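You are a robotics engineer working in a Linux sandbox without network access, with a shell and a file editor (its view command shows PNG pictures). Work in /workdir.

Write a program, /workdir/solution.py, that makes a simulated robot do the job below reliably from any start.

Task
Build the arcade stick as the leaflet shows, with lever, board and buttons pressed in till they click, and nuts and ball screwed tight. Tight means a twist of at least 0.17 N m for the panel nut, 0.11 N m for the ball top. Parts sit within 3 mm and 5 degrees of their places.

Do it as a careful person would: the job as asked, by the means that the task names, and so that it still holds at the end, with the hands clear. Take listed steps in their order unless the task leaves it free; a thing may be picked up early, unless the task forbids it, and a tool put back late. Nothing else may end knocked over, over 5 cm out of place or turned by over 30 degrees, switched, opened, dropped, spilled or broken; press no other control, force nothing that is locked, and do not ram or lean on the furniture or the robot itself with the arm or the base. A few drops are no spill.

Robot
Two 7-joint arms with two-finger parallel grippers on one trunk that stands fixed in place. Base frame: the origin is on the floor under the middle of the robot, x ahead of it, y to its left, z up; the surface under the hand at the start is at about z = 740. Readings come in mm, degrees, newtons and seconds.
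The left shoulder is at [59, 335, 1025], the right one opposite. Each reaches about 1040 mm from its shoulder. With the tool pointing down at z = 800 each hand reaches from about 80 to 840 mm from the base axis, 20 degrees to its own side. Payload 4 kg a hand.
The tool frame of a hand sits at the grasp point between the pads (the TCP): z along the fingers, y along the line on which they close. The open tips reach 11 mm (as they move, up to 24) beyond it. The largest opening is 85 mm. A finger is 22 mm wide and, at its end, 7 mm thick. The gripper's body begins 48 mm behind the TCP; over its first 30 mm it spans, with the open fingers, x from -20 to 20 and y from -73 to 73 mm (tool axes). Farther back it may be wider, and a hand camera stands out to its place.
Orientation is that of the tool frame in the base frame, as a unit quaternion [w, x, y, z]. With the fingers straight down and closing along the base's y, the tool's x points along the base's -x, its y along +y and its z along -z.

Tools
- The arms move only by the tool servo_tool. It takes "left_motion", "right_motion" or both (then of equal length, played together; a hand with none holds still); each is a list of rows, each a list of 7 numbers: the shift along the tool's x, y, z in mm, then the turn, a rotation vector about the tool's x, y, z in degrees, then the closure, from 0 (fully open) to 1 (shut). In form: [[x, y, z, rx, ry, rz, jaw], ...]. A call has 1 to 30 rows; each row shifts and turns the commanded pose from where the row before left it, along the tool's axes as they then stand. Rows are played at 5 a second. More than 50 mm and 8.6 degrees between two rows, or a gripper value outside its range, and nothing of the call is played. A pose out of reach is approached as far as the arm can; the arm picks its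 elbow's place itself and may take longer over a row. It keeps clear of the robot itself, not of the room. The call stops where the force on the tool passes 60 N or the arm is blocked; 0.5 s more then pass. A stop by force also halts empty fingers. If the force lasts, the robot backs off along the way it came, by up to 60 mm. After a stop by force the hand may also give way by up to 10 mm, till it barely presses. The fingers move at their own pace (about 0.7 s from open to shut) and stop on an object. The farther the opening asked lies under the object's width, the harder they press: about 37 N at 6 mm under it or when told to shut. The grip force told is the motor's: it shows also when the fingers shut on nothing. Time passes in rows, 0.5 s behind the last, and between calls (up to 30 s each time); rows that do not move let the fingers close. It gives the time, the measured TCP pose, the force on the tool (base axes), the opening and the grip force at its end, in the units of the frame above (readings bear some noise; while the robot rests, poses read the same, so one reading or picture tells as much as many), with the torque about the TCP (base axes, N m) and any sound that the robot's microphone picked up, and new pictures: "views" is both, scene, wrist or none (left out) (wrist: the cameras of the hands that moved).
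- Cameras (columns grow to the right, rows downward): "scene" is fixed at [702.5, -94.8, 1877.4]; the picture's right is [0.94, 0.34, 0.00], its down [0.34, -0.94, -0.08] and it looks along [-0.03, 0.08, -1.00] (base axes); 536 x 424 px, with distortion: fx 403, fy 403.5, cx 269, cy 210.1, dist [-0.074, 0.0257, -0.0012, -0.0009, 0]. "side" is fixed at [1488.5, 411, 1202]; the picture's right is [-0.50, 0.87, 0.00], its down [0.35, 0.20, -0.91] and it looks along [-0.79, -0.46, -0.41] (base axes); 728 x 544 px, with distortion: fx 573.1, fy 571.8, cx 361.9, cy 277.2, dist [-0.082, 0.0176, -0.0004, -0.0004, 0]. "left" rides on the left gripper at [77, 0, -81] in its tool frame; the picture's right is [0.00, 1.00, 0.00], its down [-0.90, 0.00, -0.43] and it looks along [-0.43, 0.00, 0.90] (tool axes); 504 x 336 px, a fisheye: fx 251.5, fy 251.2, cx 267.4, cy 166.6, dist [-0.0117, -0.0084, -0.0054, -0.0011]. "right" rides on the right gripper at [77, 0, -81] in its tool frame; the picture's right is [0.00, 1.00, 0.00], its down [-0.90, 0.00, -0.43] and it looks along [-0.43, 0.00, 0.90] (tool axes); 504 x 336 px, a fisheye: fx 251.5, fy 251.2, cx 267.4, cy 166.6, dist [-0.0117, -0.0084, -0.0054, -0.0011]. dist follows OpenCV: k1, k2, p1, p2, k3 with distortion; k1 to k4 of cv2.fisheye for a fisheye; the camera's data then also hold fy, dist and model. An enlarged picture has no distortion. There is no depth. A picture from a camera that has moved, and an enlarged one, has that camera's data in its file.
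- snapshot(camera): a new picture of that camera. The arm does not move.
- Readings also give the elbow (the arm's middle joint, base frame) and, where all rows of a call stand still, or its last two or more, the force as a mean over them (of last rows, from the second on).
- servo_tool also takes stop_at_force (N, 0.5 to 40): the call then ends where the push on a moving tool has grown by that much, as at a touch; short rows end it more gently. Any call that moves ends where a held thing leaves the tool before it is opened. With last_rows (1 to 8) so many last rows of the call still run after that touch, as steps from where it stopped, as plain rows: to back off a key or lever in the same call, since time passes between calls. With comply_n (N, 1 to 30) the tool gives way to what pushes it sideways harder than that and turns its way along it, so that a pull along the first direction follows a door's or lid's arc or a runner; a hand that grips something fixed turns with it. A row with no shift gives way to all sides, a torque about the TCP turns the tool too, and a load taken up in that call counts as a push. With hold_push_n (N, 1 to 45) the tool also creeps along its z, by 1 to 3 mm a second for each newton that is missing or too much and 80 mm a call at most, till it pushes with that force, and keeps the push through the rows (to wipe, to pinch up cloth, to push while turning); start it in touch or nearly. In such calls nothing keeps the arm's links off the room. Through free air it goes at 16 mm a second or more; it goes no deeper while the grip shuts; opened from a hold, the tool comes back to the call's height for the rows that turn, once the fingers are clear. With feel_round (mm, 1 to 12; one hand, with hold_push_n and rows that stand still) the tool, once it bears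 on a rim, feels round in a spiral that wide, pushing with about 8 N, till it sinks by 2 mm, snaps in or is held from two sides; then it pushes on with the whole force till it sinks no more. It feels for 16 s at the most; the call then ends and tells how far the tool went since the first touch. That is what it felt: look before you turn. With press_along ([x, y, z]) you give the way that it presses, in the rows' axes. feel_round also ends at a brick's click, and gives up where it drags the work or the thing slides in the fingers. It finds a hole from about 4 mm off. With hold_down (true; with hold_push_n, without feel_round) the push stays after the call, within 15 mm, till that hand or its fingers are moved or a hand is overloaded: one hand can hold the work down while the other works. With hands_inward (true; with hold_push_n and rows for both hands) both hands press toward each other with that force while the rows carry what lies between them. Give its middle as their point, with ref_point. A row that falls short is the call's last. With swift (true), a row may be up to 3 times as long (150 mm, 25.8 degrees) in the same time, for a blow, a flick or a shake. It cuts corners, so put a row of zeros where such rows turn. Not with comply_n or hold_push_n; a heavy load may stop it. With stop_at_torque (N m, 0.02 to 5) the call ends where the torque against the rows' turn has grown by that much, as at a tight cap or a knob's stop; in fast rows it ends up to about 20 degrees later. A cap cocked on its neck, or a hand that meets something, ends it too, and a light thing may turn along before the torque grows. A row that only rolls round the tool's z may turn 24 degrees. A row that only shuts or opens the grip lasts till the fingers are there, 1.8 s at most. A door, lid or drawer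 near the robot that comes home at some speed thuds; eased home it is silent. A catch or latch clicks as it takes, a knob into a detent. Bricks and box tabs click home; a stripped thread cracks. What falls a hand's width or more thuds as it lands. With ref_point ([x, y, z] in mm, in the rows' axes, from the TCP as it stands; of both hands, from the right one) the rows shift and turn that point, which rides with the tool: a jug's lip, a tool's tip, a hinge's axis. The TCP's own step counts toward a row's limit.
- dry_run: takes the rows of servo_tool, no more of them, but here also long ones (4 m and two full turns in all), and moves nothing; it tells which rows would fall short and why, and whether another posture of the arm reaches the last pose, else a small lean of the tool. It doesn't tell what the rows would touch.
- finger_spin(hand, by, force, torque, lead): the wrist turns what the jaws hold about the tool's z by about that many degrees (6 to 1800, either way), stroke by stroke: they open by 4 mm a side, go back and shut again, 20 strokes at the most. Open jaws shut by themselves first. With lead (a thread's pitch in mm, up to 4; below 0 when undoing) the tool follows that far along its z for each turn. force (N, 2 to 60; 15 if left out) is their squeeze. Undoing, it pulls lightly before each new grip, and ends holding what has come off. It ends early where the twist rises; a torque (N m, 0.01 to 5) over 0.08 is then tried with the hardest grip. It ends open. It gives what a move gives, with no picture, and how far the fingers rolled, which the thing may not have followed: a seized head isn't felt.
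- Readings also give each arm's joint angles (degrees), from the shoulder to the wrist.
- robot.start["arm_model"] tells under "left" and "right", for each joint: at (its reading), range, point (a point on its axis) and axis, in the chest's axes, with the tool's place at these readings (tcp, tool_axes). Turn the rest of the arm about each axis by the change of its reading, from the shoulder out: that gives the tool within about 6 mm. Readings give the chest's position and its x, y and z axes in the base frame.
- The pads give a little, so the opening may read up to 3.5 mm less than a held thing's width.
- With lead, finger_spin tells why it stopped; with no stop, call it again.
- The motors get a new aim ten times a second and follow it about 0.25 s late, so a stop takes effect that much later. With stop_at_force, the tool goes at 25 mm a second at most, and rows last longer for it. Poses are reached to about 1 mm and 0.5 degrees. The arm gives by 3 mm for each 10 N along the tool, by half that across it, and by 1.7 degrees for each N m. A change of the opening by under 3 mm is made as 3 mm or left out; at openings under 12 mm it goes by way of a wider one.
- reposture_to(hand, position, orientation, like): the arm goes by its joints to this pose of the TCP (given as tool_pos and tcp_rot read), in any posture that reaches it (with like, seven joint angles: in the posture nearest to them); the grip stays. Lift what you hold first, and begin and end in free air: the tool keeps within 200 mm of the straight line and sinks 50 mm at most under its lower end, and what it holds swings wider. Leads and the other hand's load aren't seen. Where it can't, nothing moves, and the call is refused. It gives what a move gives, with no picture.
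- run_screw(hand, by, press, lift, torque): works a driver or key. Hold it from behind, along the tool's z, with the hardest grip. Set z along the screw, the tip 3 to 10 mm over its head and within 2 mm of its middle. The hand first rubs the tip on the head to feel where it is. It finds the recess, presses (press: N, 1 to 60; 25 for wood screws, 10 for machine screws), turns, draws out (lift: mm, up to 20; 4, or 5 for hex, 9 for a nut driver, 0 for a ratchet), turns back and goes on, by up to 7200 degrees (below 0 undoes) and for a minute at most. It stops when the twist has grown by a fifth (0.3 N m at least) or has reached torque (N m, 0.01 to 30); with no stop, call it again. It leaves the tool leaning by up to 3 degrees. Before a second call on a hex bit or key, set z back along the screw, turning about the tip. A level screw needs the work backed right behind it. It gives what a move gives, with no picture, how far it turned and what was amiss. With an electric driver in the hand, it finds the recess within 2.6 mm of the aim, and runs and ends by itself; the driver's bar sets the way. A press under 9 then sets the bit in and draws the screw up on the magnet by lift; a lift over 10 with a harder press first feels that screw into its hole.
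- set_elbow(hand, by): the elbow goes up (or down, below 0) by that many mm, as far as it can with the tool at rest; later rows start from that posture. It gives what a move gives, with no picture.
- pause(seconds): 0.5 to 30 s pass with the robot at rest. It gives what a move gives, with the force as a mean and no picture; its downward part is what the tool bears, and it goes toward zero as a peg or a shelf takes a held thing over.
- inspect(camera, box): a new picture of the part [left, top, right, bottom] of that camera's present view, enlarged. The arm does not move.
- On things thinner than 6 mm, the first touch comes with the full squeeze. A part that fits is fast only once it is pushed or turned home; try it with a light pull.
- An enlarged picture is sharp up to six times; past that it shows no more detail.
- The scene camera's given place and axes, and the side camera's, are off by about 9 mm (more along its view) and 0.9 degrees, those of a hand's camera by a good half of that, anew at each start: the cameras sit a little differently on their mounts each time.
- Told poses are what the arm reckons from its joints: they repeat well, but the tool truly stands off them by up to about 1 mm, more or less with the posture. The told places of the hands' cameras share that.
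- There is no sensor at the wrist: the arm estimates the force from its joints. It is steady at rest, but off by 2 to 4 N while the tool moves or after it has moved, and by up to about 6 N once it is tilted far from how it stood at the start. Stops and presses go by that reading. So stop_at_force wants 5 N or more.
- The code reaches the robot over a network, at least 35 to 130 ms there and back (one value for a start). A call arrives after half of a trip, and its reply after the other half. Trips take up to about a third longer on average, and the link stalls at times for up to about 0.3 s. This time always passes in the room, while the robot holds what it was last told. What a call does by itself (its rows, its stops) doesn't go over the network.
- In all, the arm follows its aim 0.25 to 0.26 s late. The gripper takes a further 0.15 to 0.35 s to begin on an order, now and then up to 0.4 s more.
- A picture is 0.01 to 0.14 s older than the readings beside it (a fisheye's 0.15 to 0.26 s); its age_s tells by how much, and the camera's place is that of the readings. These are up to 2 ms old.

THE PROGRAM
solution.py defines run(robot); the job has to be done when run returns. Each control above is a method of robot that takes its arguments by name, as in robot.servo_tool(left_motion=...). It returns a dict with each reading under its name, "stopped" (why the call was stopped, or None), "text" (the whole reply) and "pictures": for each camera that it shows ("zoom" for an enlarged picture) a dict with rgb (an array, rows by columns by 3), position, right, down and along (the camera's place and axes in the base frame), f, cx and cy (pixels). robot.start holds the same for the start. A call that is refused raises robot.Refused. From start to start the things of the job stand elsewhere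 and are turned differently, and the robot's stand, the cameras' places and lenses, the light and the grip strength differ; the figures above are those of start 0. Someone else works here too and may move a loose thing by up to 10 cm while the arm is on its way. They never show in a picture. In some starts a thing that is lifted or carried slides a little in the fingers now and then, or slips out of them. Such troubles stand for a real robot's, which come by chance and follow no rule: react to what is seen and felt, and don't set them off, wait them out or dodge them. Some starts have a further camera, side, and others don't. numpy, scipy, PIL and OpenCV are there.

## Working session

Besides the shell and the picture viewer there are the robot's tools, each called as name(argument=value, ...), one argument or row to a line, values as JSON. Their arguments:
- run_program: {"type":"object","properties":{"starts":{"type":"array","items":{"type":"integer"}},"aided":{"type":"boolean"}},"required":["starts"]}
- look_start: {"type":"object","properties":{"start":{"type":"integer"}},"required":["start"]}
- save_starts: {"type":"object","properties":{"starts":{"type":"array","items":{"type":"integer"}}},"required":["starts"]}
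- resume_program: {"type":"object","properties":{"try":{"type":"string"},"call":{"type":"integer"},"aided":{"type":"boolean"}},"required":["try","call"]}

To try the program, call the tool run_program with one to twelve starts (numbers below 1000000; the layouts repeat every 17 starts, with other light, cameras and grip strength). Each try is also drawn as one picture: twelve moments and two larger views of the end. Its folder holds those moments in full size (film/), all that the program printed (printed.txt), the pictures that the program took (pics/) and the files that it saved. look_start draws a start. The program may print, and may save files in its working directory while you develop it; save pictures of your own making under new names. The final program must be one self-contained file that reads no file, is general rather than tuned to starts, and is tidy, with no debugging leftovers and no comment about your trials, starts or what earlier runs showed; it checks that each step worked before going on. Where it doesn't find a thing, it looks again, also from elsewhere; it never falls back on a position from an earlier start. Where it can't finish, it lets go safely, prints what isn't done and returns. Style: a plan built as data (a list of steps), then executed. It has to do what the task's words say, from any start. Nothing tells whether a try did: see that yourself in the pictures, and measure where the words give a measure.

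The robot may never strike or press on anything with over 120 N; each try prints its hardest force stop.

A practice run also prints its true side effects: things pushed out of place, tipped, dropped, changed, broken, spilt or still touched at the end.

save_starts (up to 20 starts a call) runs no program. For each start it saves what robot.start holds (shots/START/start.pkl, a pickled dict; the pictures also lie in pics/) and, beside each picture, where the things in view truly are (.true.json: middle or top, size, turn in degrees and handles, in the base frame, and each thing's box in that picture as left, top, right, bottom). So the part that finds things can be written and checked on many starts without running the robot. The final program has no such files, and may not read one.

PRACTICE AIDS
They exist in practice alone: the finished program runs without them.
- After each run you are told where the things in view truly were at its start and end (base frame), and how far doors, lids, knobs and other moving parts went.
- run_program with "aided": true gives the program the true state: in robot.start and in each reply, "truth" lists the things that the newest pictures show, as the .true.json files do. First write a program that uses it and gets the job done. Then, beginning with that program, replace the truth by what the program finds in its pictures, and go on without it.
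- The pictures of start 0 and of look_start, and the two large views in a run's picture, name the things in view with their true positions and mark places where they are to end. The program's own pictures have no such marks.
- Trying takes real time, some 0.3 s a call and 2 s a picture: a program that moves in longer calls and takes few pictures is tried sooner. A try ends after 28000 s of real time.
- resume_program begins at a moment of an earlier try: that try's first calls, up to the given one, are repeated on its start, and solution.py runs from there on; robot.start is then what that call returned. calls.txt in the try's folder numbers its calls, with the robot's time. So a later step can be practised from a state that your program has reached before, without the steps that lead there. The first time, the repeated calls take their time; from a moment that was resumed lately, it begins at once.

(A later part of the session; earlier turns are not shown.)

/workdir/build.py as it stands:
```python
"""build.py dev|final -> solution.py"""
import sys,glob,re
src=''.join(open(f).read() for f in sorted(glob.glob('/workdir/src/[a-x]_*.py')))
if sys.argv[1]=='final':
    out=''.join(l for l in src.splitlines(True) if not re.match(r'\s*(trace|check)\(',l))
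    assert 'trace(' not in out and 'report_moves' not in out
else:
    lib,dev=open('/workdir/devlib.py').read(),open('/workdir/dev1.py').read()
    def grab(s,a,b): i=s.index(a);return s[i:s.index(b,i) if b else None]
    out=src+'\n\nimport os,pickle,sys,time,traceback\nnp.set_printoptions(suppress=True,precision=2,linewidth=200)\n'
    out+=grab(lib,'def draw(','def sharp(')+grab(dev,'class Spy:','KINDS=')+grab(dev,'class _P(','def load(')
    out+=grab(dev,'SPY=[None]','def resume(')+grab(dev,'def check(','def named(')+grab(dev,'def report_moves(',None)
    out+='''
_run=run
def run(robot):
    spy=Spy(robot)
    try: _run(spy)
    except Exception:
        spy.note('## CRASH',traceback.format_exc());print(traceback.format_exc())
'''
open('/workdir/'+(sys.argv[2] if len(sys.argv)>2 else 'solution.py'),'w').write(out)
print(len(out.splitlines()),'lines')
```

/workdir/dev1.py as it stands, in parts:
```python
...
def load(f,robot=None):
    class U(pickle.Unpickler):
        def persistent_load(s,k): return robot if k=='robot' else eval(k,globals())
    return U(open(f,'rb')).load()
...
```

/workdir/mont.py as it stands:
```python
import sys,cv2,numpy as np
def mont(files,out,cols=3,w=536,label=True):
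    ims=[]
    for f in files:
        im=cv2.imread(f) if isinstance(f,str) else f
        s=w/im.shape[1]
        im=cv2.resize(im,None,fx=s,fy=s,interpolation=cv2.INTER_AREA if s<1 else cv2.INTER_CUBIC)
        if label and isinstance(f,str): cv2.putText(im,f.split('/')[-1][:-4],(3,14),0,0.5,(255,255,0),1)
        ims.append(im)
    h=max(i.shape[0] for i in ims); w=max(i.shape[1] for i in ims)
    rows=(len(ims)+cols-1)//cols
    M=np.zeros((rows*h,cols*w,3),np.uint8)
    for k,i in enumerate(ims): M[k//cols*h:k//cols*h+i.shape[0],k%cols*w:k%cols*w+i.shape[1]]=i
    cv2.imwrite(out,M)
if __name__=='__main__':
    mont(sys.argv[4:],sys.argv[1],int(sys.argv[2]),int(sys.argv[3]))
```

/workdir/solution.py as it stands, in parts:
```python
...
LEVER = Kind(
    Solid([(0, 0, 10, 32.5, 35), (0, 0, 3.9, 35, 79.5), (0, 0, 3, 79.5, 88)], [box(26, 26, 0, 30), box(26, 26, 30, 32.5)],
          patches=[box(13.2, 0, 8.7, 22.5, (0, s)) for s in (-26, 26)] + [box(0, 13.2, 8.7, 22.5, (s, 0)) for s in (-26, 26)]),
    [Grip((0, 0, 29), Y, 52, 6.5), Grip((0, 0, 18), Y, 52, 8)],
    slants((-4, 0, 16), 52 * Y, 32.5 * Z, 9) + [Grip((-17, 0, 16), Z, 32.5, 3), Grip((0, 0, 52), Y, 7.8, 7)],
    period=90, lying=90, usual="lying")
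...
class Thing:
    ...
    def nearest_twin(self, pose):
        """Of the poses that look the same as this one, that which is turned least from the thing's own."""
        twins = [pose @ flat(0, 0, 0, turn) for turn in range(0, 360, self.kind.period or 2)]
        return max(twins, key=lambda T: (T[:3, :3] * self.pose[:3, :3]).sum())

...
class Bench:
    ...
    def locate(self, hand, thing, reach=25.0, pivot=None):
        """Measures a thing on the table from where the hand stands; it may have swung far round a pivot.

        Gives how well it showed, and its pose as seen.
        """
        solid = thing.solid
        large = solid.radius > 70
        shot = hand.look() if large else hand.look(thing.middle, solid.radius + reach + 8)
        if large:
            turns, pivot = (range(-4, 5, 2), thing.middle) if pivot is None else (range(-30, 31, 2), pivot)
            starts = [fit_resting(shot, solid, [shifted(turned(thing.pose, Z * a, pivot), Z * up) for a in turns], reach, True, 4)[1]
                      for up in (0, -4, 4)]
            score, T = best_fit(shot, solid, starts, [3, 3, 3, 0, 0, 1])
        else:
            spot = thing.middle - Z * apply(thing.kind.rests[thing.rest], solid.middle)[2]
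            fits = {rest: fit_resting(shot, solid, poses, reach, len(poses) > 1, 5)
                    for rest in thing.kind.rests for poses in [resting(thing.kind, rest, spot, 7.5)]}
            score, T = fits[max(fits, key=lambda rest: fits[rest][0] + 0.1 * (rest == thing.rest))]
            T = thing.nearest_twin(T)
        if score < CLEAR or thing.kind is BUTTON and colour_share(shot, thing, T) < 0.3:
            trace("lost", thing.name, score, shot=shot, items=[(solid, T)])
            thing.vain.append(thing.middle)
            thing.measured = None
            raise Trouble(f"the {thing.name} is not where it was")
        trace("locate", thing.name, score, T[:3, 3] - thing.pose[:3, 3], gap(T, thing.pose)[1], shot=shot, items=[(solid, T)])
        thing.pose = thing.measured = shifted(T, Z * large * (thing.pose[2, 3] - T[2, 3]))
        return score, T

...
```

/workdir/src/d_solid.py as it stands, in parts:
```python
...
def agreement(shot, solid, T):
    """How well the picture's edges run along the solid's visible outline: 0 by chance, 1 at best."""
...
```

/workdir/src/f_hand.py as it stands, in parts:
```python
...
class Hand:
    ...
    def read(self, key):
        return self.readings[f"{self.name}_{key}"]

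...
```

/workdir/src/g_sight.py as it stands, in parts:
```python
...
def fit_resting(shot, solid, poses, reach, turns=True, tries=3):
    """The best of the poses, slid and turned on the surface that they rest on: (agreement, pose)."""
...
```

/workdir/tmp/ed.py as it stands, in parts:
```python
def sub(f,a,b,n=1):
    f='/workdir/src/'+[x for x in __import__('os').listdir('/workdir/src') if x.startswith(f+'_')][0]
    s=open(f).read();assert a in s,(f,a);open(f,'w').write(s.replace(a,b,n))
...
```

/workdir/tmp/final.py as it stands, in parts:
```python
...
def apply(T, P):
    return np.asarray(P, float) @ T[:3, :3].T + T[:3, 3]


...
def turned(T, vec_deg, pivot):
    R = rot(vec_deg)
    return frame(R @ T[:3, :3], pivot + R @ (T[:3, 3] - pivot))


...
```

```bash
cd /workdir && sed -n 161,198p runs/053_start105/log.txt | cut -c1-250; sed -n 237,256p runs/053_start106/log.txt | cut -c1-250; cat f.sh
```

```text
## stage lever right 52 [ 0.23 0.41 -0.88] [ 0.44 -0.76 -0.47] [ 550. -135. 740.]
143 t356.9 reposture_to position=[548.5, -18.2, 909.8] -> r [548.5,-18.9,909.5] F[-0.9,2.9,-1.3] M[-0.32,-0.06,-0.29] w46.4 g0.1 q[64,42,14,95,54,49,-125] dq0.3  
144 t359.4 reposture_to position=[510.3, -64.1, 823.2] -> r [510.9,-64.7,823.1] F[0.5,-0.2,-0.1] M[0.07,0.14,0.04] w46.4 g0.1 q[34,38,-2,100,17,33,-122] dq3.0  
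145 t361.9 reposture_to position=[571.5, -88.3, 886.1] -> r [571.3,-88.6,886.5] F[1.1,-0.5,-0.7] M[0.15,0.14,0.09] w46.4 g0.1 q[0,34,-22,106,-16,18,-121] dq2.2  
146 t363.0 reposture_to position=[557.5, -88.0, 842.4] -> r [557.8,-87.4,842.1] F[1.8,0.4,0.4] M[-0.05,0.3,0.1] w46.4 g0.1 q[-1,39,-25,105,-13,18,-124] dq1.0  
147 t364.4 servo_tool right=1r[0.0,0.0,0.0,0.0,0.0,0.0]j0.00 -> r [557.9,-87.6,842.0] F[1.3,0.4,0.4] M[-0.06,0.27,0.06] w85.3 g0.1  
148 t365.2 servo_tool right=1r[0.0,0.0,0.0,0.0,0.0,0.0]j0.00 -> r [557.9,-87.6,842.0] F[1.3,0.3,0.3] M[-0.02,0.28,0.06] w85.3 g0.2  
149 tNone inspect camera=right box=[128, 0, 412, 284] pic44
## locate lever 0.63 [ 5.1 -1.29 0. ] 0.20 v006
150 t367.2 servo_tool right=1r[0.0,0.0,0.0,0.0,0.0,0.0]j0.22 cpu0.6 -> r [557.9,-87.6,842.0] F[1.5,0.3,0.3] M[-0.02,0.28,0.08] w66.4 g0.1  
151 t368.2 servo_tool right=2r[8.1,-5.3,38.3,-0.1,-0.0,-0.2]j0.22 -> r [567.3,-81.0,804.3] F[0.0,-1.0,1.0] M[0.08,0.13,-0.07] w66.4 g0.1  
152 t370.4 servo_tool right=8r[0.0,0.0,30.0,-0.0,-0.0,-0.0]j0.22 stop_at_force=12 -> r [574.3,-68.7,778.1] F[0.2,0.7,0.1] M[0.01,0.04,-0.11] w66.4 g0.0  
153 t372.1 servo_tool right=1r[0.0,0.0,0.0,0.0,0.0,0.0]j1.00 -> r [574.3,-68.8,778.3] F[0.1,0.7,0.3] M[-0.03,0.05,-0.13] w52.1 g36.0  
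## took lever 52.10 52
154 t373.9 servo_tool right=6r[-32.9,-0.0,-61.8,0.0,0.0,0.0]j1.00 -> r [574.4,-69.0,848.2] F[1.5,0.7,-1.5] M[-0.14,0.25,-0.15] w52.1 g35.7  
155 t375.4 reposture_to position=[597.0, -68.2, 942.3] -> r [596.7,-68.5,942.5] F[2.1,-0.1,-1.3] M[-0.06,0.31,0.02] w52.1 g35.6 q[3,30,-21,101,-16,21,-123] dq1.1  
156 t377.8 reposture_to position=[515.5, -83.9, 838.7] -> r [515.8,-83.8,838.2] F[0.6,1.0,-1.0] M[-0.23,0.17,-0.2] w52.1 g35.6 q[31,40,-5,91,16,48,-131] dq2.0  
157 t380.4 reposture_to position=[557.5, -104.1, 924.8] -> r [557.4,-104.3,924.8] F[0.4,2.1,-2.8] M[-0.43,-0.05,-0.18] w52.1 g35.8 q[57,50,9,81,50,76,-140] dq1.6  
158 t381.6 reposture_to position=[543.8, -124.4, 845.4] -> r [544.4,-124.0,845.7] F[0.5,2.3,-4.0] M[-0.45,-0.22,-0.03] w52.1 g35.5 q[57,60,10,81,50,76,-140] dq2.0  
159 t382.4 servo_tool right=1r[0.0,0.0,0.0,0.0,0.0,0.0]j1.00 -> r [544.4,-124.1,845.5] F[0.4,2.4,-4.0] M[-0.44,-0.21,-0.05] w52.1 g36.0  
160 tNone inspect camera=right box=[103, 1, 437, 335] pic45
## load lever 0.59 -0.79 [-1.61 0.2 -0.17] [ 0.04 -0.4  0.02] v007
161 t384.0 servo_tool right=3r[-47.1,-0.0,25.9,-0.0,0.4,-0.0]j1.00 -> r [549.3,-129.6,816.7] F[-2.0,-3.2,42.2] M[-1.29,-0.36,0.01] w52.1 g35.8  
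162 t385.5 servo_tool right=9r[-20.4,0.1,10.7,-0.0,0.0,0.0]j1.00 stop_at_force=7 -> r [549.8,-130.4,816.0] F[-1.9,3.6,-1.5] M[-0.64,-0.33,0.09] w52.1 g35.9 STOP stopped in row 5 (right hand): the force on the tool changed by as much as was asked; the
163 t387.1 servo_tool right=1r[0.0,0.0,0.0,0.0,0.0,0.0]j0.22 -> r [550.0,-130.0,815.4] F[-1.1,3.0,-2.0] M[-0.52,-0.18,0.15] w66.4 g0.0  
164 t388.5 servo_tool right=4r[0.0,0.0,-35.0,0.0,0.0,0.0]j0.22 -> r [533.9,-102.0,830.8] F[-0.5,1.7,-1.5] M[-0.43,-0.23,0.02] w66.4 g0.0  
165 t389.7 servo_tool right=3r[40.8,-1.0,-19.0,0.0,0.0,0.0]j0.22 -> r [533.9,-102.3,875.5] F[-0.6,2.1,-3.6] M[-0.63,-0.24,0.0] w66.4 g0.1  
166 t392.1 reposture_to position=[542.0, -88.4, 1112.4] -> r [541.8,-88.3,1113.3] F[-0.6,1.4,-2.6] M[-0.37,-0.41,-0.17] w66.4 g0.0 q[60,30,11,78,49,82,-139] dq0.3  
167 t395.2 reposture_to position=[530.8, -369.3, 1090.2] -> r [530.7,-369.0,1090.4] F[0.1,2.8,-1.3] M[-0.63,0.13,0.0] w66.4 g0.1 q[22,22,8,80,32,83,-93] dq1.4  
168 t398.4 reposture_to position=[409.8, -548.0, 1089.0] -> r [409.2,-547.7,1088.4] F[-0.1,-0.2,-2.5] M[-0.28,0.07,-0.1] w66.4 g0.0 q[-17,15,4,84,16,84,-46] dq0.7  
169 t401.5 reposture_to position=[270.0, -630.0, 1110.0] -> r [269.9,-630.2,1109.9] F[0.9,1.1,-2.1] M[-0.2,0.26,-0.15] w66.4 g0.0 q[-53,7,3,87,0,86,0] dq3.4  
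170 t404.6 reposture_to position=[604.5, 384.6, 1019.3] -> l [604.5,384.4,1019.4] F[0.8,0.5,-0.9] M[0.08,0.18,-0.04] w85.3 g0.0 q[-6,34,0,64,0,82,8] dq0.9  
171 t407.7 reposture_to position=[550.0, -135.0, 852.9] -> l [549.6,-135.3,852.7] F[2.1,2.6,-2.4] M[-0.4,0.27,-0.1] w85.3 g0.0 q[43,61,-1,41,1,78,16] dq1.5  
172 t408.6 servo_tool left=1r[0.0,0.0,0.0,0.0,0.0,0.0]j0.00 -> l [549.9,-134.9,852.9] F[2.2,2.6,-2.4] M[-0.4,0.24,-0.08] w85.3 g0.1  
173 t409.4 servo_tool left=1r[0.0,0.0,0.0,0.0,0.0,0.0]j0.00 -> l [549.9,-134.9,852.9] F[2.1,2.6,-2.4] M[-0.39,0.23,-0.07] w85.3 g0.0  
174 tNone inspect camera=left box=[132, 43, 394, 305] pic46
## lost lever 0.13 v008
## TROUBLE fit the lever the lever is not where it was 
## stage board left 41.64 [ 0.8 -0.25 -0.54] [-0.22 -0.81 -0.54] [565. -15. 740.]
205 t440.4 reposture_to position=[824.2, 197.5, 823.4] cpu0.6 -> l [823.8,197.6,823.9] F[0.1,-0.4,-0.4] M[0.17,-0.14,0.04] w30.0 g0.0 q[7,57,-1,63,-10,31,62] dq1.7  
206 t443.2 reposture_to position=[916.3, 22.7, 811.9] -> l [916.2,22.7,811.5] F[0.7,-2.4,-0.5] M[0.29,-0.39,0.31] w30.0 g0.1 q[21,70,1,56,-31,-4,29] dq5.6  
207 t444.8 servo_tool left=1r[0.0,0.0,0.0,0.0,0.0,0.0]j0.00 -> l [916.1,22.5,811.4] F[1.1,-2.9,0.0] M[0.33,-0.31,0.31] w84.8 g0.0  
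208 t445.5 servo_tool left=1r[0.0,0.0,0.0,0.0,0.0,0.0]j0.00 -> l [916.1,22.5,811.4] F[1.0,-2.8,0.0] M[0.33,-0.3,0.31] w84.8 g0.0  
209 tNone inspect camera=left box=[175, 105, 358, 288] pic41
## locate board 0.92 [-4.34 3.31 0. ] 0.34 v013
210 t447.3 servo_tool left=1r[0.0,0.0,0.0,0.0,0.0,0.0]j0.35 -> l [916.1,22.5,811.4] F[1.0,-2.9,0.0] M[0.34,-0.31,0.3] w55.9 g0.0  
211 t448.4 servo_tool left=2r[-19.6,-2.1,26.6,-0.3,0.0,0.2]j0.35 -> l [928.2,21.0,780.6] F[1.5,-0.5,-0.7] M[0.14,-0.23,0.03] w55.9 g0.0  
212 t450.4 servo_tool left=7r[0.0,0.0,30.0,-0.0,0.0,0.0]j0.35 stop_at_force=12 -> l [951.5,12.6,763.8] F[2.2,0.1,-1.2] M[0.06,-0.18,-0.03] w55.9 g0.1  
213 t452.3 servo_tool left=1r[0.0,0.0,0.0,0.0,0.0,0.0]j1.00 -> l [952.1,13.5,764.9] F[1.3,-1.4,-0.9] M[0.16,-0.33,0.21] w34.0 g38.7  
## took board 34.00 41.64
214 t454.1 servo_tool left=6r[58.7,-0.0,-38.1,0.0,0.0,0.0]j1.00 -> l [951.3,13.0,835.0] F[1.0,-0.9,0.6] M[0.24,-0.07,-0.02] w34.0 g38.4  
215 t457.7 reposture_to position=[792.9, 32.7, 806.8] -> l [793.0,32.4,806.9] F[2.1,-2.2,-0.4] M[0.39,0.11,-0.15] w34.0 g38.3 q[13,62,0,60,-43,36,76] dq0.9  
216 t461.4 reposture_to position=[592.7, -6.1, 928.7] -> l [600.6,-4.2,921.2] F[2.3,-1.3,-0.5] M[0.21,0.12,-0.29] w18.9 g1.4 q[3,51,-9,76,-55,64,130] dq1.7 STOP stopped (left hand): the held thing left the tool; the commanded pose is now the measured
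217 t462.8 servo_tool left=4r[0.0,0.0,0.0,0.0,0.0,0.0]j1.00 -> l [600.8,-4.2,921.2] F[2.2,-1.2,-0.4] M[0.2,0.11,-0.29] w0.0 g31.2  
## TROUBLE fit the board the board has slipped out of the fingers 
218 t463.5 servo_tool left=1r[7.0,-1.5,-5.1,0.0,0.0,0.0]j1.00 -> l [602.1,-3.6,929.6] F[2.2,-1.5,-1.1] M[0.1,0.03,-0.4] w0.0 g31.3  
219 t467.6 reposture_to position=[556.5, 379.6, 1013.8] -> l [556.7,379.9,1013.6] F[0.9,-0.6,0.0] M[0.07,-0.1,-0.2] w0.0 g31.1 q[-26,29,-4,81,-28,76,65] dq1.1  
220 t471.5 reposture_to position=[270.0, 630.0, 1110.0] -> l [269.5,630.0,1110.6] F[1.0,-0.9,-1.8] M[0.27,-0.05,0.03] w0.0 g31.0 q[-53,7,3,87,0,86,1] dq3.6  
#!/bin/bash
sed -E "s/ keys\{.*//; s/servo_tool /S /; s/reposture_to position=/R /; s/stop_at_force/saf/; s/(left|right)=//; s/\.0([],])/\1/g; s/ dq[0-9.]+//; s/\(left hand\)|\(right hand\)//; s/STOP stopped (in row [0-9]+)?[^[]*the force on the tool changed.*/STOPF \1/" | cut -c1-${1:-190}
```

```bash
cd /workdir && python3 mont.py tmp/m.png 4 400 runs/053_start105/v006.jpg runs/053_start105/v007.jpg runs/053_start105/v008.jpg runs/053_start105/v010.jpg runs/053_start106/v013.jpg runs/053_start106/v018.jpg runs/053_start106/v019.jpg runs/053_start105/v011.jpg
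```

```text
(no output)
```

View /workdir/tmp/m.png

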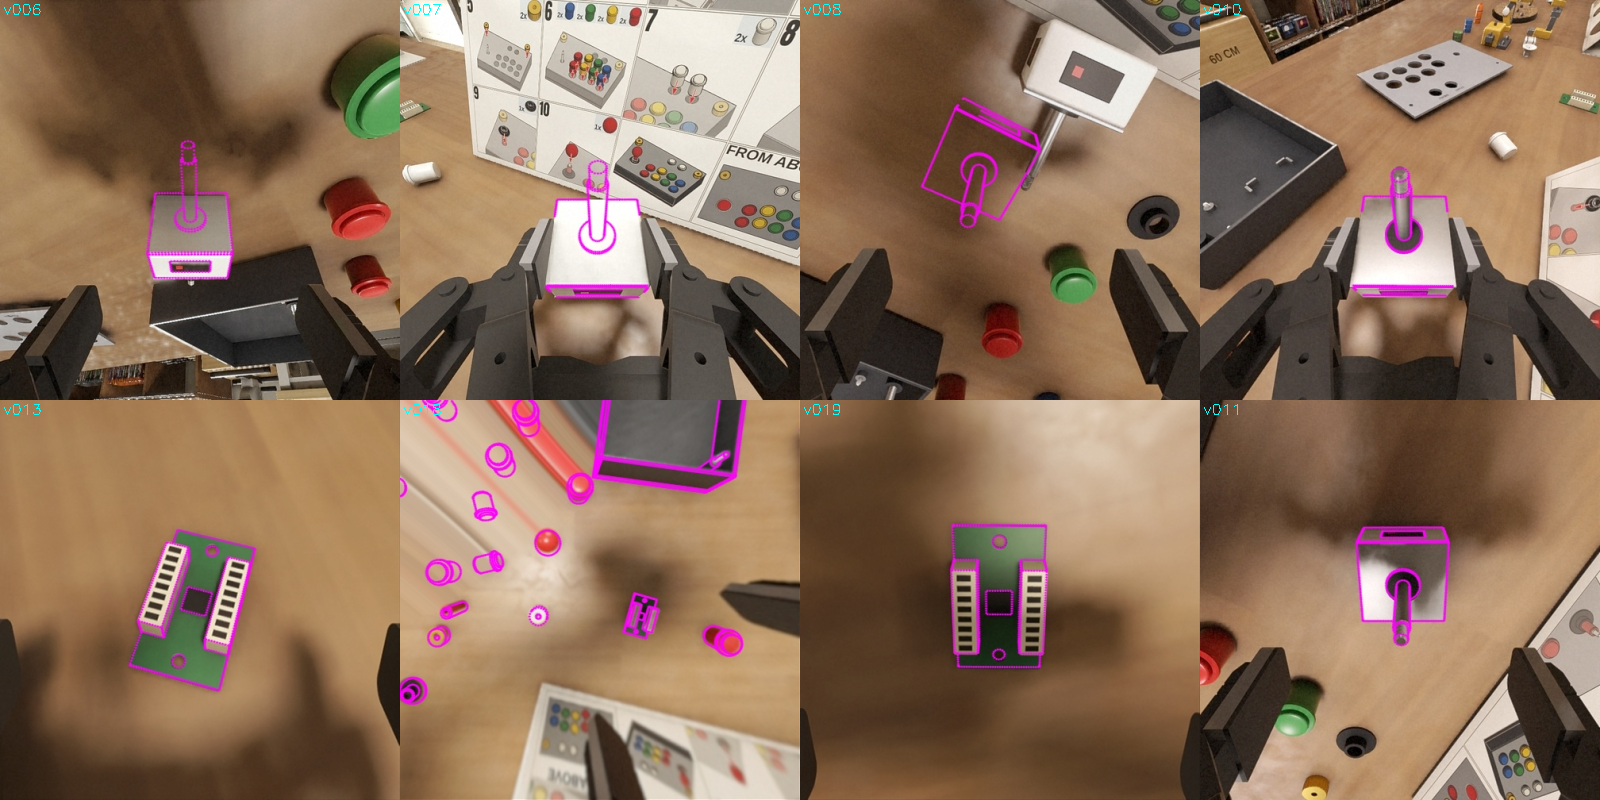

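```bash
cd /workdir && cat src/d_solid.py && cat dev1.py && cat tmp/ed.py
```

```text
# ---------------------------------------------------------------- shapes and how they are matched to pictures

class Solid:
    """Upright cylinders (x, y, r, z0, z1), boxes (low, high), a sphere, and rings and patches drawn on them."""

    def __init__(self, cylinders=(), boxes=(), sphere=None, rings=(), patches=()):
        self.cylinders = np.array(cylinders, float).reshape(-1, 5)
        self.boxes = np.array(boxes, float).reshape(-1, 2, 3)
        self.sphere, self.rings, self.patches = sphere, list(rings), list(patches)
        self.cloud = self.lines(4.0)[0] if sphere is None else sphere * unit(
            np.array([[math.cos(2.4 * i), math.sin(2.4 * i), math.tan(math.asin(i / 100 - 0.995))] for i in range(200)]))
        self.middle = (self.cloud.min(0) + self.cloud.max(0)) / 2
        self.radius = np.linalg.norm(self.cloud - self.middle, axis=1).max()

    @staticmethod
    def ring(centre, r, step, u=X, v=Y):
        a = np.linspace(0, 2 * np.pi, max(12, int(2 * np.pi * r / step)), endpoint=False)[:, None]
        return centre + r * (np.cos(a) * u + np.sin(a) * v), np.cos(a) * v - np.sin(a) * u

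    @staticmethod
    def segment(a, b, step):
        n = max(2, int(np.linalg.norm(b - a) / step))
        return a + (b - a) * (np.arange(n)[:, None] + 0.5) / n, np.tile(unit(b - a), (n, 1))

    def contours(self, rings, boxes, step):
        out = [(np.zeros((0, 3)), np.zeros((0, 3)))] + [self.ring((x, y, z), r, step) for x, y, r, z in rings]
        for box in np.array(boxes, float):
            for axis in np.flatnonzero(box[1] - box[0] > 0):
                starts = {(box[i, 0], box[j, 1], box[k, 2]) for i, j, k in np.ndindex(2, 2, 2) if (i, j, k)[axis] == 0}
                out += [self.segment(np.array(a), a + np.eye(3)[axis] * (box[1] - box[0]), step) for a in sorted(starts)]
        return tuple(map(np.vstack, zip(*out)))

    @functools.cache
    def lines(self, step):
        """Points and directions along the edges of its cylinders and boxes."""
        return self.contours([(x, y, r, z) for x, y, r, *ends in self.cylinders for z in ends], self.boxes, step)

    @functools.cache
    def drawn(self, step):
        return self.contours(self.rings, self.patches, step)

    def distance(self, P):
        """How far each point is from the solid; below 0 inside."""
        out = np.linalg.norm(P, axis=1) - self.sphere if self.sphere else np.full(len(P), np.inf)
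        excess = [np.maximum(low - P, P - high) for low, high in self.boxes]
        excess += [np.c_[np.hypot(P[:, 0] - x, P[:, 1] - y) - r, np.maximum(z0 - P[:, 2], P[:, 2] - z1)]
                   for x, y, r, z0, z1 in self.cylinders]
        for e in excess:
            out = np.minimum(out, np.linalg.norm(np.maximum(e, 0), axis=1) + np.minimum(e.max(1), 0))
        return out

    def hides(self, P, eye, grow=-0.12):
        """Whether the solid lies between the eye and each point."""
        d = eye - P + 1e-7
        blocked = np.zeros(len(P), bool)
        for low, high in self.boxes:
            a, b = (low - grow - P) / d, (high + grow - P) / d
            blocked |= np.maximum(np.minimum(a, b).max(1), 0) < np.minimum(np.maximum(a, b).min(1), 1)
        for x, y, r, z0, z1 in self.cylinders:
            q, dd = P[:, :2] - (x, y), (d[:, :2] ** 2).sum(1)
            mid = -(q * d[:, :2]).sum(1) / dd
            half = np.sqrt(np.maximum(mid ** 2 - ((q * q).sum(1) - (r + grow) ** 2) / dd, 0))
            a, b = (z0 - grow - P[:, 2]) / d[:, 2], (z1 + grow - P[:, 2]) / d[:, 2]
            blocked |= np.maximum(np.maximum(mid - half, np.minimum(a, b)), 0) < np.minimum(mid + half, np.maximum(a, b))
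        if self.sphere:
            along = np.clip(-(P * d).sum(1) / (d * d).sum(1), 0, 1)[:, None]
            blocked |= np.linalg.norm(P + along * d, axis=1) < self.sphere + grow
        return blocked

    def edges(self, eye, step):
        """The edges seen from the eye, in the solid's own frame: points, directions, and weights that favour its rim."""
        out = [self.drawn(step), self.lines(step)]
        for x, y, r, z0, z1 in self.cylinders:
            to_eye = eye - (x, y, eye[2])
            far = np.linalg.norm(to_eye)
            if far > 1.2 * r and z1 - z0 > 2.5:
                for sign in (1, -1):
                    foot = r * heading(bearing(to_eye) + sign * math.degrees(math.acos(r / far))) + (x, y, 0)
                    out.append(self.segment(foot + z0 * Z, foot + z1 * Z, step))
        if self.sphere:
            k, u = self.sphere / np.linalg.norm(eye), unit(np.cross(eye, (0.3, 0.9, 0.01)))
            out.append(self.ring(eye * k * k, self.sphere * math.sqrt(1 - k * k), step, u, np.cross(unit(eye), u)))
        P, D = map(np.vstack, zip(*out))
        seen = ~self.hides(P, eye)
        P, D, drawn = P[seen], D[seen], (np.arange(len(P)) < len(self.drawn(step)[0]))[seen]
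        side, behind = 0.5 * unit(np.cross(D, eye - P)), P + 2 * self.radius * unit(P - eye)
        inner = self.hides(np.vstack([behind + side, behind - side]), eye).reshape(2, -1).all(0)
        return P, D, np.where(inner & ~drawn, 0.3, 1.0)


def merged(parts):
    """One solid of several, each with a pose that is square to the axes."""
    cylinders, boxes, rings, patches = [], [], [], []
    for solid, T in parts:
        cylinders += [(*apply(T, (x, y, 0))[:2], r, *(np.array(ends) + T[2, 3])) for x, y, r, *ends in solid.cylinders]
        rings += [(*apply(T, (x, y, 0))[:2], r, z + T[2, 3]) for x, y, r, z in solid.rings]
        cylinders += [(*T[:2, 3], solid.sphere, T[2, 3] - solid.sphere, T[2, 3] + solid.sphere)] if solid.sphere else []
        boxes += [np.sort(apply(T, corners), 0).round(3) for corners in solid.boxes]
        patches += [np.sort(apply(T, corners), 0).round(3) for corners in solid.patches]
    return Solid(cylinders, boxes, None, rings, patches)


def outline(shot, solid, T, step=None):
    """Where a solid's visible edges fall in a picture: points in space, pixels, normals and weights."""
    if step is None:
        step = max(3.0 / shot.scale(apply(T, solid.middle)), solid.radius / 100)
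        step = 2.0 ** round(math.log2(step))
    P, D, weight = solid.edges(apply(inverse(T), shot.eye), step)
    P, D = apply(T, P), D @ T[:3, :3].T
    uv = shot.project(P)
    along = shot.project(P + 0.2 * D) - uv
    size = np.linalg.norm(along, axis=1)
    keep = size > 0.25 * (np.percentile(size, 80) if len(size) else 0)
    for blocker, place in shot.blockers:
        back = inverse(place)
        keep &= ~blocker.hides(apply(back, P), apply(back, shot.eye), 0.8)
    return P[keep], uv[keep], unit(along[keep])[:, ::-1] * (1, -1), weight[keep]


def silhouette(shot, solid, T, grow=0.0):
    mask = np.zeros(shot.hidden.shape, np.uint8)
    hull = cv2.convexHull(np.clip(shot.project(apply(T, solid.cloud)), -3000, 3000).round().astype(np.int32))
    cv2.fillConvexPoly(mask, hull, 1)
    width = int(round(2 * abs(grow) * shot.scale(apply(T, solid.middle))))
    if width:
        cv2.polylines(mask, [hull], True, int(grow > 0), min(width, 200))
    return mask


def doubled(normal):
    return np.c_[normal[:, 0] ** 2 - normal[:, 1] ** 2, 2 * normal[:, 0] * normal[:, 1]]


def edge_field(shot, blur):
    """Per pixel, with a blank border: how clearly an edge runs there, as a vector at twice its normal's angle."""
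    if blur not in shot.fields:
        image = cv2.GaussianBlur(shot.tone, (0, 0), math.sqrt(blur ** 2 - 0.5))
        gx, gy = (cv2.Sobel(image, cv2.CV_32F, *k, scale=0.125) for k in ((1, 0), (0, 1)))
        xx, yy, xy = (cv2.transform(a * b, np.ones((1, 3))) for a, b in ((gx, gx), (gy, gy), (gx, gy)))
        field = np.dstack([xx - yy, 2 * xy]) * ((shot.hidden == 0) / (xx + yy + np.float32(1.2 / blur ** 1.4)))[..., None]
        shot.fields[blur] = np.pad(field, ((1, 1), (1, 1), (0, 0)))
    return shot.fields[blur]


def search(shot, solid, poses, reach, slide=(X, Y)):
    """Tries each pose slid by up to reach mm; gives (score, pose) pairs, the best first."""
    found = []
    for T in poses:
        middle = apply(T, solid.middle)
        _, uv, normal, weight = outline(shot, solid, T)
        span = int(reach * shot.scale(middle)) + 1
        keep = np.flatnonzero(((uv > -span) & (uv < shot.size + span)).all(1))
        if len(keep) < 8:
            continue
        keep = keep[np.linspace(0, len(keep) - 1, min(len(keep), 200)).astype(int)]
        uv, wanted = uv[keep], doubled(normal[keep]) * weight[keep, None] / weight[keep].sum()
        soft = 1.0 if span < 16 else 2.0 if span < 40 else 4.0
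        stride = max(int(soft), span // 80)
        offsets = np.arange(-(span // stride), span // stride + 1) * stride
        field = edge_field(shot, soft)
        cols = np.clip(uv[:, :1].round().astype(int) + offsets, -1, shot.size[0]) + 1
        rows = np.clip(uv[:, 1:].round().astype(int) + offsets, -1, shot.size[1]) + 1
        patch = field.reshape(-1, 2).take(rows[:, :, None] * field.shape[1] + cols[:, None, :], axis=0)
        score = (patch.reshape(len(uv), -1, 2) @ np.float32(wanted)[..., None]).sum(0).reshape(len(offsets), -1)
        score[np.hypot(offsets[:, None], offsets) > span] = -1
        i, j = np.unravel_index(score.argmax(), score.shape)
        ray = shot.rays(shot.project(middle) + (offsets[j], offsets[i]))
        up = np.cross(*slide)
        found.append((float(score[i, j]), shifted(T, shot.eye + ray * ((middle - shot.eye) @ up) / (ray @ up) - middle)))
    return sorted(found, key=lambda pair: -pair[0])


def agreement(shot, solid, T):
    """How well the picture's edges run along the solid's visible outline: 0 by chance, 1 at best."""
    _, uv, normal, weight = outline(shot, solid, T)
    shown = shot.shows(uv)
    if shown.sum() < np.clip(0.25 * len(uv), 10, 80):
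        return 0.0
    field = shot.colours(uv[shown] + 1, edge_field(shot, 1.0))
    return float(np.average((field * doubled(normal[shown])).sum(1), weights=weight[shown]))


def edge_offsets(shot, uv, normal, span):
    """For each outline point, the distance along its normal to the nearest clear edge, and its strength."""
    s = np.arange(-span - 1.5, span + 1.6, 0.5)
    across = normal[:, None, ::-1] * (1, -1)
    line = uv[:, None] + s[:, None] * normal[:, None]
    profile = sum(shot.colours(line + k * across, shot.tone) for k in (-1.2, 0, 1.2)) / 3
    slope = np.linalg.norm(profile[:, 2:] - profile[:, :-2], axis=2)
    before, here, after, s = slope[:, :-2], slope[:, 1:-1], slope[:, 2:], s[2:-2]
    merit = np.where((here >= before) & (here > after), here / (here + 3) * np.exp(-0.5 * (s / span) ** 2), 0)
    rows, k = np.arange(len(uv)), merit.argmax(1)
    a, b, c = before[rows, k], here[rows, k], after[rows, k]
    offset = s[k] + 0.25 * (a - c) / np.minimum(a - 2 * b + c, -1e-6)
    usable = (merit[rows, k] > 0) & shot.shows(line[:, 0]) & shot.shows(line[:, -1])
    return np.where(usable, offset, 0), usable * b * b / (b * b + 2.0)


def refine(shots, solid, T, freedom, axes=np.eye(3), pivot=None, spans=(4, 3, 2, 2, 1.5)):
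    """Fits a pose to the edges in the pictures.

    freedom: how far it may plausibly shift (mm) and turn (degrees) along the given axes.
    """
    start, centre = T, apply(T, solid.middle) if pivot is None else pivot
    freedom, total = np.asarray(freedom, float), np.zeros(6)

    def moved(p):
        return shifted(turned(start, axes @ p[3:], centre), axes @ p[:3])

    for span in spans:
        rows, offsets, weights = [], [], []
        for shot in shots:
            P, uv, normal, _ = outline(shot, solid, T)
            if not len(P):
                continue
            offset, weight = edge_offsets(shot, uv, normal, span)
            shifts = [axes[:, k] for k in range(3)] + [np.radians(np.cross(axes[:, k], P - centre)) for k in range(3)]
            rows.append(np.column_stack([((shot.project(P + 0.1 * d) - uv) * normal).sum(1) * 10 for d in shifts]))
            offsets.append(offset)
            weights.append(weight)
        if not rows:
            return T
        J, offset, weight = np.vstack(rows) * freedom, np.concatenate(offsets), np.concatenate(weights)
        step, prior = np.zeros(6), total / np.maximum(freedom, 1e-9)
        for width in span * np.array([0.8, 0.5, 0.35, 0.3, 0.3]):
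            w = weight / (1 + ((offset - J @ step) / width) ** 2) ** 2
            step = np.linalg.solve(J.T @ (w[:, None] * J) + 3 * np.eye(6), J.T @ (w * offset) - 3 * prior)
        total = total + step * freedom
        T = moved(total)
    return T


def best_fit(shot, solid, starts, freedom, **options):
    """Refines each pose and gives the best, as (agreement, pose); a close call goes to the first."""
    fits = [refine([shot], solid, T, freedom, **options) for T in starts]
    scores = [agreement(shot, solid, T) for T in fits]
    best = int(np.argmax(np.add(scores, 0.04 * (np.arange(len(fits)) == 0))))
    return scores[best], fits[best]
exec(open('/workdir/devlib.py').read().replace("from mont import mont",""))
class Spy:
    """logs each call"""
    def __init__(s,robot,echo=False):
        s.r=robot;s.start=robot.start;s.Refused=robot.Refused;s.f=open('log.txt','w');s.n=0;s.p=0;s.truth=robot.start.get('truth');s.cpu=time.process_time()
    def note(s,*a): print(*a,file=s.f,flush=True)
    def __getattr__(s,name):
        def f(**k):
            s.n+=1;cpu=time.process_time()-s.cpu
            h=k.get('hand') or ('left' if 'left_motion' in k else 'right' if 'right_motion' in k else None)
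            a={q:(f'{len(v)}r{np.sum(v,0)[:6].round(1).tolist()}j{v[-1][6]:.2f}'.replace(' ','') if q.endswith('_motion') else np.round(v,1).tolist() if isinstance(v,(list,float)) else v) for q,v in k.items() if q not in('hand','orientation','like')};like=np.round(k.get('like',[])).tolist()
            a=' '.join(f'{q.replace("_motion","")}={v}' for q,v in a.items())
            try: r=getattr(s.r,name)(**k)
            except s.Refused as e: s.note(s.n,name,h,a,'REFUSED',e,like);s.n-=1;raise
            s.cpu=time.process_time();s.p+=len(r.get('pictures') or {})
            if r.get('truth'): s.truth=r['truth']
            o=f"{s.n} t{r.get('t')} {name} {a}"+(f' cpu{cpu:.1f}' if cpu>.5 else '')
            if h:
                extra=[l for l in r['text'].split('\n') if not l.startswith(('t:','left_','right_','chest','left joints','right joints','truth'))]
                o+=f" -> {h[0]} {r[h+'_tool_pos']} F{r[h+'_ft_force']} M{r[h+'_torque']} w{r[h+'_width']} g{r[h+'_grip_force']}".replace(', ',',')
                if 'like' in k: o+=f" q{np.round(r[h+'_joint angles']).astype(int).tolist()} dq{np.abs(np.array(r[h+'_joint angles'])-k['like']).max():.1f}".replace(', ',',')
                o+=f" {('STOP '+r['stopped']) if r['stopped'] else ''} {extra or ''}"
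                ks=[q for q in r if q not in('stopped','text','t','pictures','truth') and not q.startswith(('left_','right_','chest','left j','right j'))]
                if ks: o+=f" keys{ {q:r[q] for q in ks} }"
            else: o+=f' pic{s.p}'
            s.note(o);return r
        return f
KINDS={'arcade stick case':CASE,'top panel':PANEL,'shaft sleeve':SLEEVE,'dust cover':COVER,'lever unit':LEVER,'encoder board':BOARD,'arcade button':BUTTON,'small button':SMALL}
def truth_things(s):
    th={}
    for f in glob.glob(f'/workdir/shots/{s%17}/pics/*.true.json'):
        for t in json.load(open(f))['things']: th[t['name'],tuple(t['centre'])]=t
    out=[]
    for t in th.values():
        k=KINDS[t['name']];x,y,_=t['centre']
        if t['tilt']>45: T=flat(x,y,740,t['yaw']+LYING_YAW.get(t['name'],0))@k.rests['lying']
        else: T=flat(x,y,740,t['yaw'])@k.rests['upright']
        out.append(Thing(t['name'],k,None,T))
    e=pickle.load(open('/workdir/tmp/easels.pkl','rb'))[s%17]
    out.append(Thing('easel',LEAFLET,None,flat(e[0],e[1],740,e[2])@LEAFLET.rests['upright']))
    return out
LYING_YAW={'lever unit':180}
def start_no(): return int(re.findall(r'start(\d+)',os.getcwd())[-1])
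import re,copyreg
class _P(pickle.Pickler):
    def persistent_id(s,o):
        if isinstance(o,Spy): return 'robot'
        if isinstance(o,(Kind,Solid)):
            for k,v in globals().items():
                if v is o: return k
                if isinstance(v,Kind) and v.solid is o: return k+'.solid'
        if isinstance(o,type) and globals().get(o.__name__) is o and o.__module__ not in sys.modules.keys()-{'__main__','builtins',globals().get('__name__')}: return o.__name__
def save(o,f):
    with open(f,'wb') as h: _P(h).dump(o)
def load(f,robot=None):
    class U(pickle.Unpickler):
        def persistent_load(s,k): return robot if k=='robot' else eval(k,globals())
    return U(open(f,'rb')).load()
def report(b,s):
    tt=truth_things(s);o=''
    for t in b.things:
        c=[u for u in tt if u.kind is t.kind]
        if t.pose is None: o+=f' [{t.name} MISSING]'
        elif c:
            u=min(c,key=lambda u:np.linalg.norm(u.middle-t.middle));o+=f' {t.name[:3]}{np.linalg.norm(u.middle-t.middle):.0f}'
            if t.kind.period or t.rest=='lying': o+=f'/{wrap(gap(u.pose,t.pose)[1],t.kind.period if t.rest=="upright" else 360):.0f}'
    return o
SPY=[None];NPIC=[0]
_init=Spy.__init__
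def _i(s,r,**k): _init(s,r,**k);SPY[0]=s
Spy.__init__=_i
def trace(*a,shot=None,items=()):
    msg=' '.join(f'{x:.2f}' if isinstance(x,float) else str(x).replace('  ',' ') for x in a)
    if shot is not None and SPY[0]:
        NPIC[0]+=1;n=f'v{NPIC[0]:03d}';msg+=' '+n
        save((shot,items),n+'.pkl') if KEEP else None
        cv2.imwrite(n+'.jpg',draw(shot,items,504/shot.size[0] if not shot.fisheye else 1.5,gain=1.4))
    (SPY[0].note if SPY[0] else print)('##',msg)
KEEP=True
def _gs(s):
    d=dict(s.__dict__);d['rgb']=s.rgb.astype(np.uint8);d['fields']={};del d['smooth'],d['tone'];return d
def _ss(s,d):
    s.__dict__.update(d);s.rgb=np.float32(s.rgb);s.smooth=cv2.GaussianBlur(s.rgb,(0,0),.7);s.tone=cv2.transform(np.log(s.smooth+30),TONES)
Shot.__getstate__=_gs;Shot.__setstate__=_ss
def resume(robot,f,cls):
    robot=Spy(robot);b=load(f,robot);b.__class__=cls;robot.n=getattr(b,'calls',0)
    b.hands[0].readings.update({k:v for k,v in robot.start.items() if k!='pictures'})
    for h in b.hands:
        if not hasattr(h,'aim'): h.aim=h.pose
    return b
def check(b,name):
    b.calls=b.robot.n;trace('checkpoint',name,b.calls)
    try: save(b,name+'.pkl')
    except Exception as e: trace('no checkpoint',e)
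def named(b,n): return [t for t in b.things if t.name==n and t.seat is None][0]
def why(h,ways,bodies,opening):
    for w in ways:
        G=np.array(w.poses);sp=hand_spheres(opening);c=placed(G,sp);r=sp[:,3]
        low=(c[...,2]-r).min()-740;room=clearance(bodies,c,r).min()
        if h.arm.span(G).max()>760: continue
        i,Q=h.arm.postures(G[-1:])
        ar=h.arm_room(h.arm.chain(Q)[1],bodies) if len(Q) else None
        print(h.name,'z',G[-1][:3,2],'span',h.arm.span(G).round(),f'low {low:.1f}',(c[-1,:,2]-r).argmin(),f'room {room:.1f}',ar,h.arm.slack(Q) if len(Q) else '')
def fake_bench(s,cls):
    class R: start=pickle.load(open(f'/workdir/shots/{s%17}/start.pkl','rb'))
    b=cls(R);tt=truth_things(s)
    for t in b.things:
        c=[u for u in tt if u.kind is t.kind]
        if c: t.pose=c[0].pose;tt.remove(c[0])
    rng=np.random.default_rng(s);sh=Shot(R.start['pictures']['scene'])
    for t in b.things:
        while t.pose is None:
            p=np.array([rng.uniform(250,600),rng.uniform(-200,250),740])
            if clearance(b.bodies(),(p+Z*10)[None,None],20.)[0]>=38: t.pose=flat(*p,0)@t.kind.rests['upright']
    b.measure_table(sh)
    return b
def plot(b,label='',extra=(),k=.42):
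    im=np.full((int(1000*k),int(1130*k),3),255,np.uint8)
    def px(P): P=np.atleast_2d(P);return np.c_[(P[:,0]-20)*k,(480-P[:,1])*k].round().astype(np.int32)
    for h in b.hands: cv2.circle(im,tuple(px(h.arm.shoulder)[0].tolist()),int(700*k),(200,200,200),1);cv2.circle(im,tuple(px(h.arm.shoulder)[0].tolist()),4,(0,0,0),-1)
    col={'red':(0,0,255),'yellow':(0,200,220),'green':(0,150,0),'blue':(255,0,0),'white':(200,0,200),'black':(0,0,0),'brass':(0,120,200),'grey':(90,90,90)}
    for t in [t for t in b.things if t.pose is not None]:
        for s,T in t.bodies():
            P=np.vstack([s.lines(2.)[0],s.drawn(2.)[0],s.cloud])
            for p in px(apply(T,P)): cv2.circle(im,tuple(p.tolist()),0,col[t.colour],-1)
        if t.kind is CASE: cv2.circle(im,tuple(px(apply(t.pose,(*LEVER_AT,0)))[0].tolist()),6,(200,0,200),1)
    for P,c in extra:
        for p in px(P): cv2.circle(im,tuple(p.tolist()),1,c,-1)
    cv2.putText(im,str(label),(3,16),0,.55,(0,0,0),1);return im
def show(r): trace([l for l in r['text'].split('\n') if not l.startswith(('left_','right_','chest','t:','left j','right j'))])
def rebuild(b,fits):
    b.case.solid=merged([(CASE.solid,np.eye(4))]+[(k.solid,T) for k,T in fits])
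def upgrade(b):
    for t in b.things:
        if not hasattr(t,'visited'): t.visited=[]
    return b
def tr(b,label):
    o={}
    for c in ('scene','right'):
        r=b.robot.snapshot(camera=c);o.update({t['name'][:5]:t['foot_top_z'] for t in r['truth'] if t['name'] in('lever unit','shaft sleeve') or 'ball' in t['name']})
    h=b.hands[1];trace(label,h.pose[:3,3],h.force,h.sounds,o)
def report_moves(b):
    old=getattr(b,'_old',None);b._old=[(t.name,t.middle,t.rest) for t in b.loose() if t.pose is not None]
    if old is None: return ''
    out=''
    for n,m,r in b._old:
        d=min([np.linalg.norm(m-q) for k,q,_ in old if k==n] or [999])
        if d>12: out+=f' {n}>{d:.0f}@{m.round().astype(int).tolist()}{r[0]}'
    return out
def sub(f,a,b,n=1):
    f='/workdir/src/'+[x for x in __import__('os').listdir('/workdir/src') if x.startswith(f+'_')][0]
    s=open(f).read();assert a in s,(f,a);open(f,'w').write(s.replace(a,b,n))
def cut(f,a,b,new):
    f='/workdir/src/'+[x for x in __import__('os').listdir('/workdir/src') if x.startswith(f+'_')][0]
    s=open(f).read();i=s.index(a);j=s.index(b,i) if b else len(s);open(f,'w').write(s[:i]+new+s[j:])
```

```bash
cd /workdir && cat > tmp/t_flip.py <<'E'
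exec(open('/workdir/dev1.py').read())
import subprocess
for d in sorted(glob.glob('runs/05[03]_*')):
    for l in open(d+'/log.txt'):
        if l.startswith('## locate lever'):
            shot,items=load(d+'/'+l.split()[-1]+'.pkl');solid,T=items[0]
            if abs(T[2,2])<.5:
                s2,T2=fit_resting(shot,solid,[turned(T,Z*180,apply(T,(0,0,16)))],8)
                print(d,l.split()[-1],round(agreement(shot,solid,T),2),round(s2,2))
E
python3 tmp/t_flip.py
```

```text
runs/050_start100 v011 0.78 0.42
runs/050_start100 v013 0.77 0.52
runs/050_start101 v022 0.75 0.54
runs/050_start101 v024 0.81 0.64
runs/050_start102 v007 0.76 0.49
runs/050_start102 v009 0.8 0.68
runs/050_start103 v010 0.71 0.5
runs/053_start104 v003 0.89 0.69
runs/053_start104 v005 0.77 0.68
runs/053_start105 v004 0.48 0.86
runs/053_start105 v006 0.63 0.89
runs/053_start105 v009 0.79 0.63
runs/053_start106 v005 0.74 0.48
runs/053_start106 v007 0.83 0.67
runs/053_start107 v007 0.81 0.56
runs/053_start107 v009 0.81 0.63
```

```bash
cd /workdir && cat > tmp/e.py <<'E'
exec(open('tmp/ed.py').read())
sub('h',"""            T = thing.nearest_twin(T)
""","""            if thing.kind is LEVER and abs(T[2, 2]) < 0.7:
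                end_for_end = fit_resting(shot, solid, [turned(T, Z * 180, apply(T, Z * 16))], 8)
                score, T = max((score, T), end_for_end, key=lambda fit: fit[0])
            T = thing.nearest_twin(T)
""")
E
python3 tmp/e.py && python3 build.py dev && cp solution.py tmp/solution_054.py && cat dry.py
```

```text
2267 lines
"""offline logic test: perception and contact are stubbed, kinematics are real"""
exec(open('/workdir/dev1.py').read())
import traceback
LOG=[]
def trace(*a,**k):
    if a[0] in('stage','case','TROUBLE','WARN'): LOG.append(' '.join(f'{x:.0f}' if isinstance(x,float) else str(np.round(x,1)) if isinstance(x,np.ndarray) else str(x) for x in a))
def check(b,n): pass
class Refused(Exception): pass
def fake_call(h,control,**k):
    R=h.readings;n=h.name;out={'stopped':None};b=h.bench;b.calls+=1
    def put(T,q):
        x,y,z,w=Rotation.from_matrix(T[:3,:3]).as_quat();R[n+'_tcp_rot']=[w,x,y,z];R[n+'_tool_pos']=T[:3,3].copy();R[n+'_joint angles']=q
    if control=='reposture_to':
        w,x,y,z=k['orientation'];T=frame(Rotation.from_quat([x,y,z,w]).as_matrix(),k['position']);Q,ok=h.arm.solve(T,k['like'])
        if not ok[0] or h.arm.slack(Q[0])<0: trace('WARN','reposture refused',b.now);raise Refused('no')
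        put(T,Q[0])
    elif control=='servo_tool':
        T,q=h.pose,h.joints;warn=set()
        for r in k[n+'_motion']:
            if np.linalg.norm(r[:3])>50 or np.linalg.norm(r[3:5])>8.6 or abs(r[5])>(24 if np.linalg.norm(r[3:5])<1e-3 else 8.6): warn.add('row too long')
            if np.abs(r[:6]).max()<1e-9: continue
            T=T@frame(rot(r[3:6]),r[:3]);Q,ok=h.arm.solve(T,q);q=Q[0]
            if not ok[0]: warn.add('reach')
            if h.arm.slack(q)<0: warn.add(f'limit{np.minimum(q-h.arm.low,h.arm.high-q).argmin()+1}')
        if h.arm_room(h.arm.chain(q)[1],b.bodies())[0]<-3: warn.add('arm hits')
        if warn: trace('WARN',b.now,n,warn,traceback.extract_stack()[-4].name)
        put(T,q);R[n+'_width']=max(85*(1-r[6]),b.obstacle if r[6]>.99 else 0)
    elif control=='finger_spin': out.update({'stopped':'the twist rose to the torque asked for','fingers rolled':2160.})
    return out
Hand.call=fake_call
def fp(h,seated,above): h.move(seated);h.move(shifted(seated,Z*10));h.sounds.append('snap')
Hand.press=fp
class NoShot: blockers=[]
Hand.look=lambda h,*a:NoShot()
refine=lambda s,so,T,*a,**k:T
agreement=lambda *a:1.
class Dry(Builder):
    obstacle=0;calls=0;now=''
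    def locate(s,h,t,*a): return 1.,t.pose
    def seen_above(s,h,t,f):
        s.n=getattr(s,'n',0)+(t.kind is BALL);return 3 if s.n==1 else -2
    def centre_on(s,h,*a): h.wind_back(0)
    def locate_seat(s,*a): pass
    def check_load(s,h): return True
    def take_stock(s): pass
    def take(s,way,t): s.obstacle=way.note.width;return super().take(way,t)
    def slide(s,way,t): s.obstacle=4;trace('stage','slide',t.name,way.hand.name);return super().slide(way,t)
def jiggle(b,seed):
    rng=np.random.default_rng(seed)
    for t in b.things[1:]:
        for _ in range(20):
            big=t.solid.radius>70
            T=shifted(turned(t.pose,Z*rng.uniform(-1,1)*(10 if big else 180),t.middle),np.r_[rng.uniform(-1,1,2)*(15 if big else 25),0])
            P=apply(T,t.solid.cloud[::2])
            if clearance(b.bodies(t),P[None],0.)[0]>20: t.pose=T;break
def one(s):
    LOG.clear();t0=time.process_time();b=fake_bench(s,Dry);b.robot.Refused=Refused
    if s>=17: jiggle(b,s)
    for h in b.hands: h.bench=b
    im=plot(b,s);res='ok'
    for h in b.hands: h.move(shifted(h.aim,Z*max(0,1070-h.pose[2,3])));b.park(h)
    try:
        for st in PLAN[1:]:
            b.now=st.what;b.attempt(st)
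            if st is PLAN[1]: im=np.hstack([im,plot(b,'set')])
    except Defeat as e: res=f'FAILED at {b.now}'
    except Exception: res=f'CRASH at {b.now} '+traceback.format_exc()[-700:]
    cv2.imwrite(f'tmp/dry{s}.png',np.hstack([im,plot(b,'end')]))
    open(f'tmp/dry{s}.txt','w').write('\n'.join(LOG)+'\n')
    st=[l.split()[1]+(':'+l.split()[2] if l.split()[1]=='slide' else '') for l in LOG if l.startswith('stage')]
    return f"{s} {res} cpu{time.process_time()-t0:.0f} calls{b.calls} {' '.join(st)}"+''.join('\n    '+l[:150] for l in dict.fromkeys(l for l in LOG if l.startswith(('WARN','TROUBLE'))))
if __name__=='__main__':
    import multiprocessing as mp,io,contextlib
    TRIES=2
    def q(s):
        with contextlib.redirect_stdout(io.StringIO()): return one(s)
    with mp.get_context('fork').Pool(2) as p:
        for r in p.imap_unordered(q,eval(sys.argv[1])): print(r,flush=True)
```

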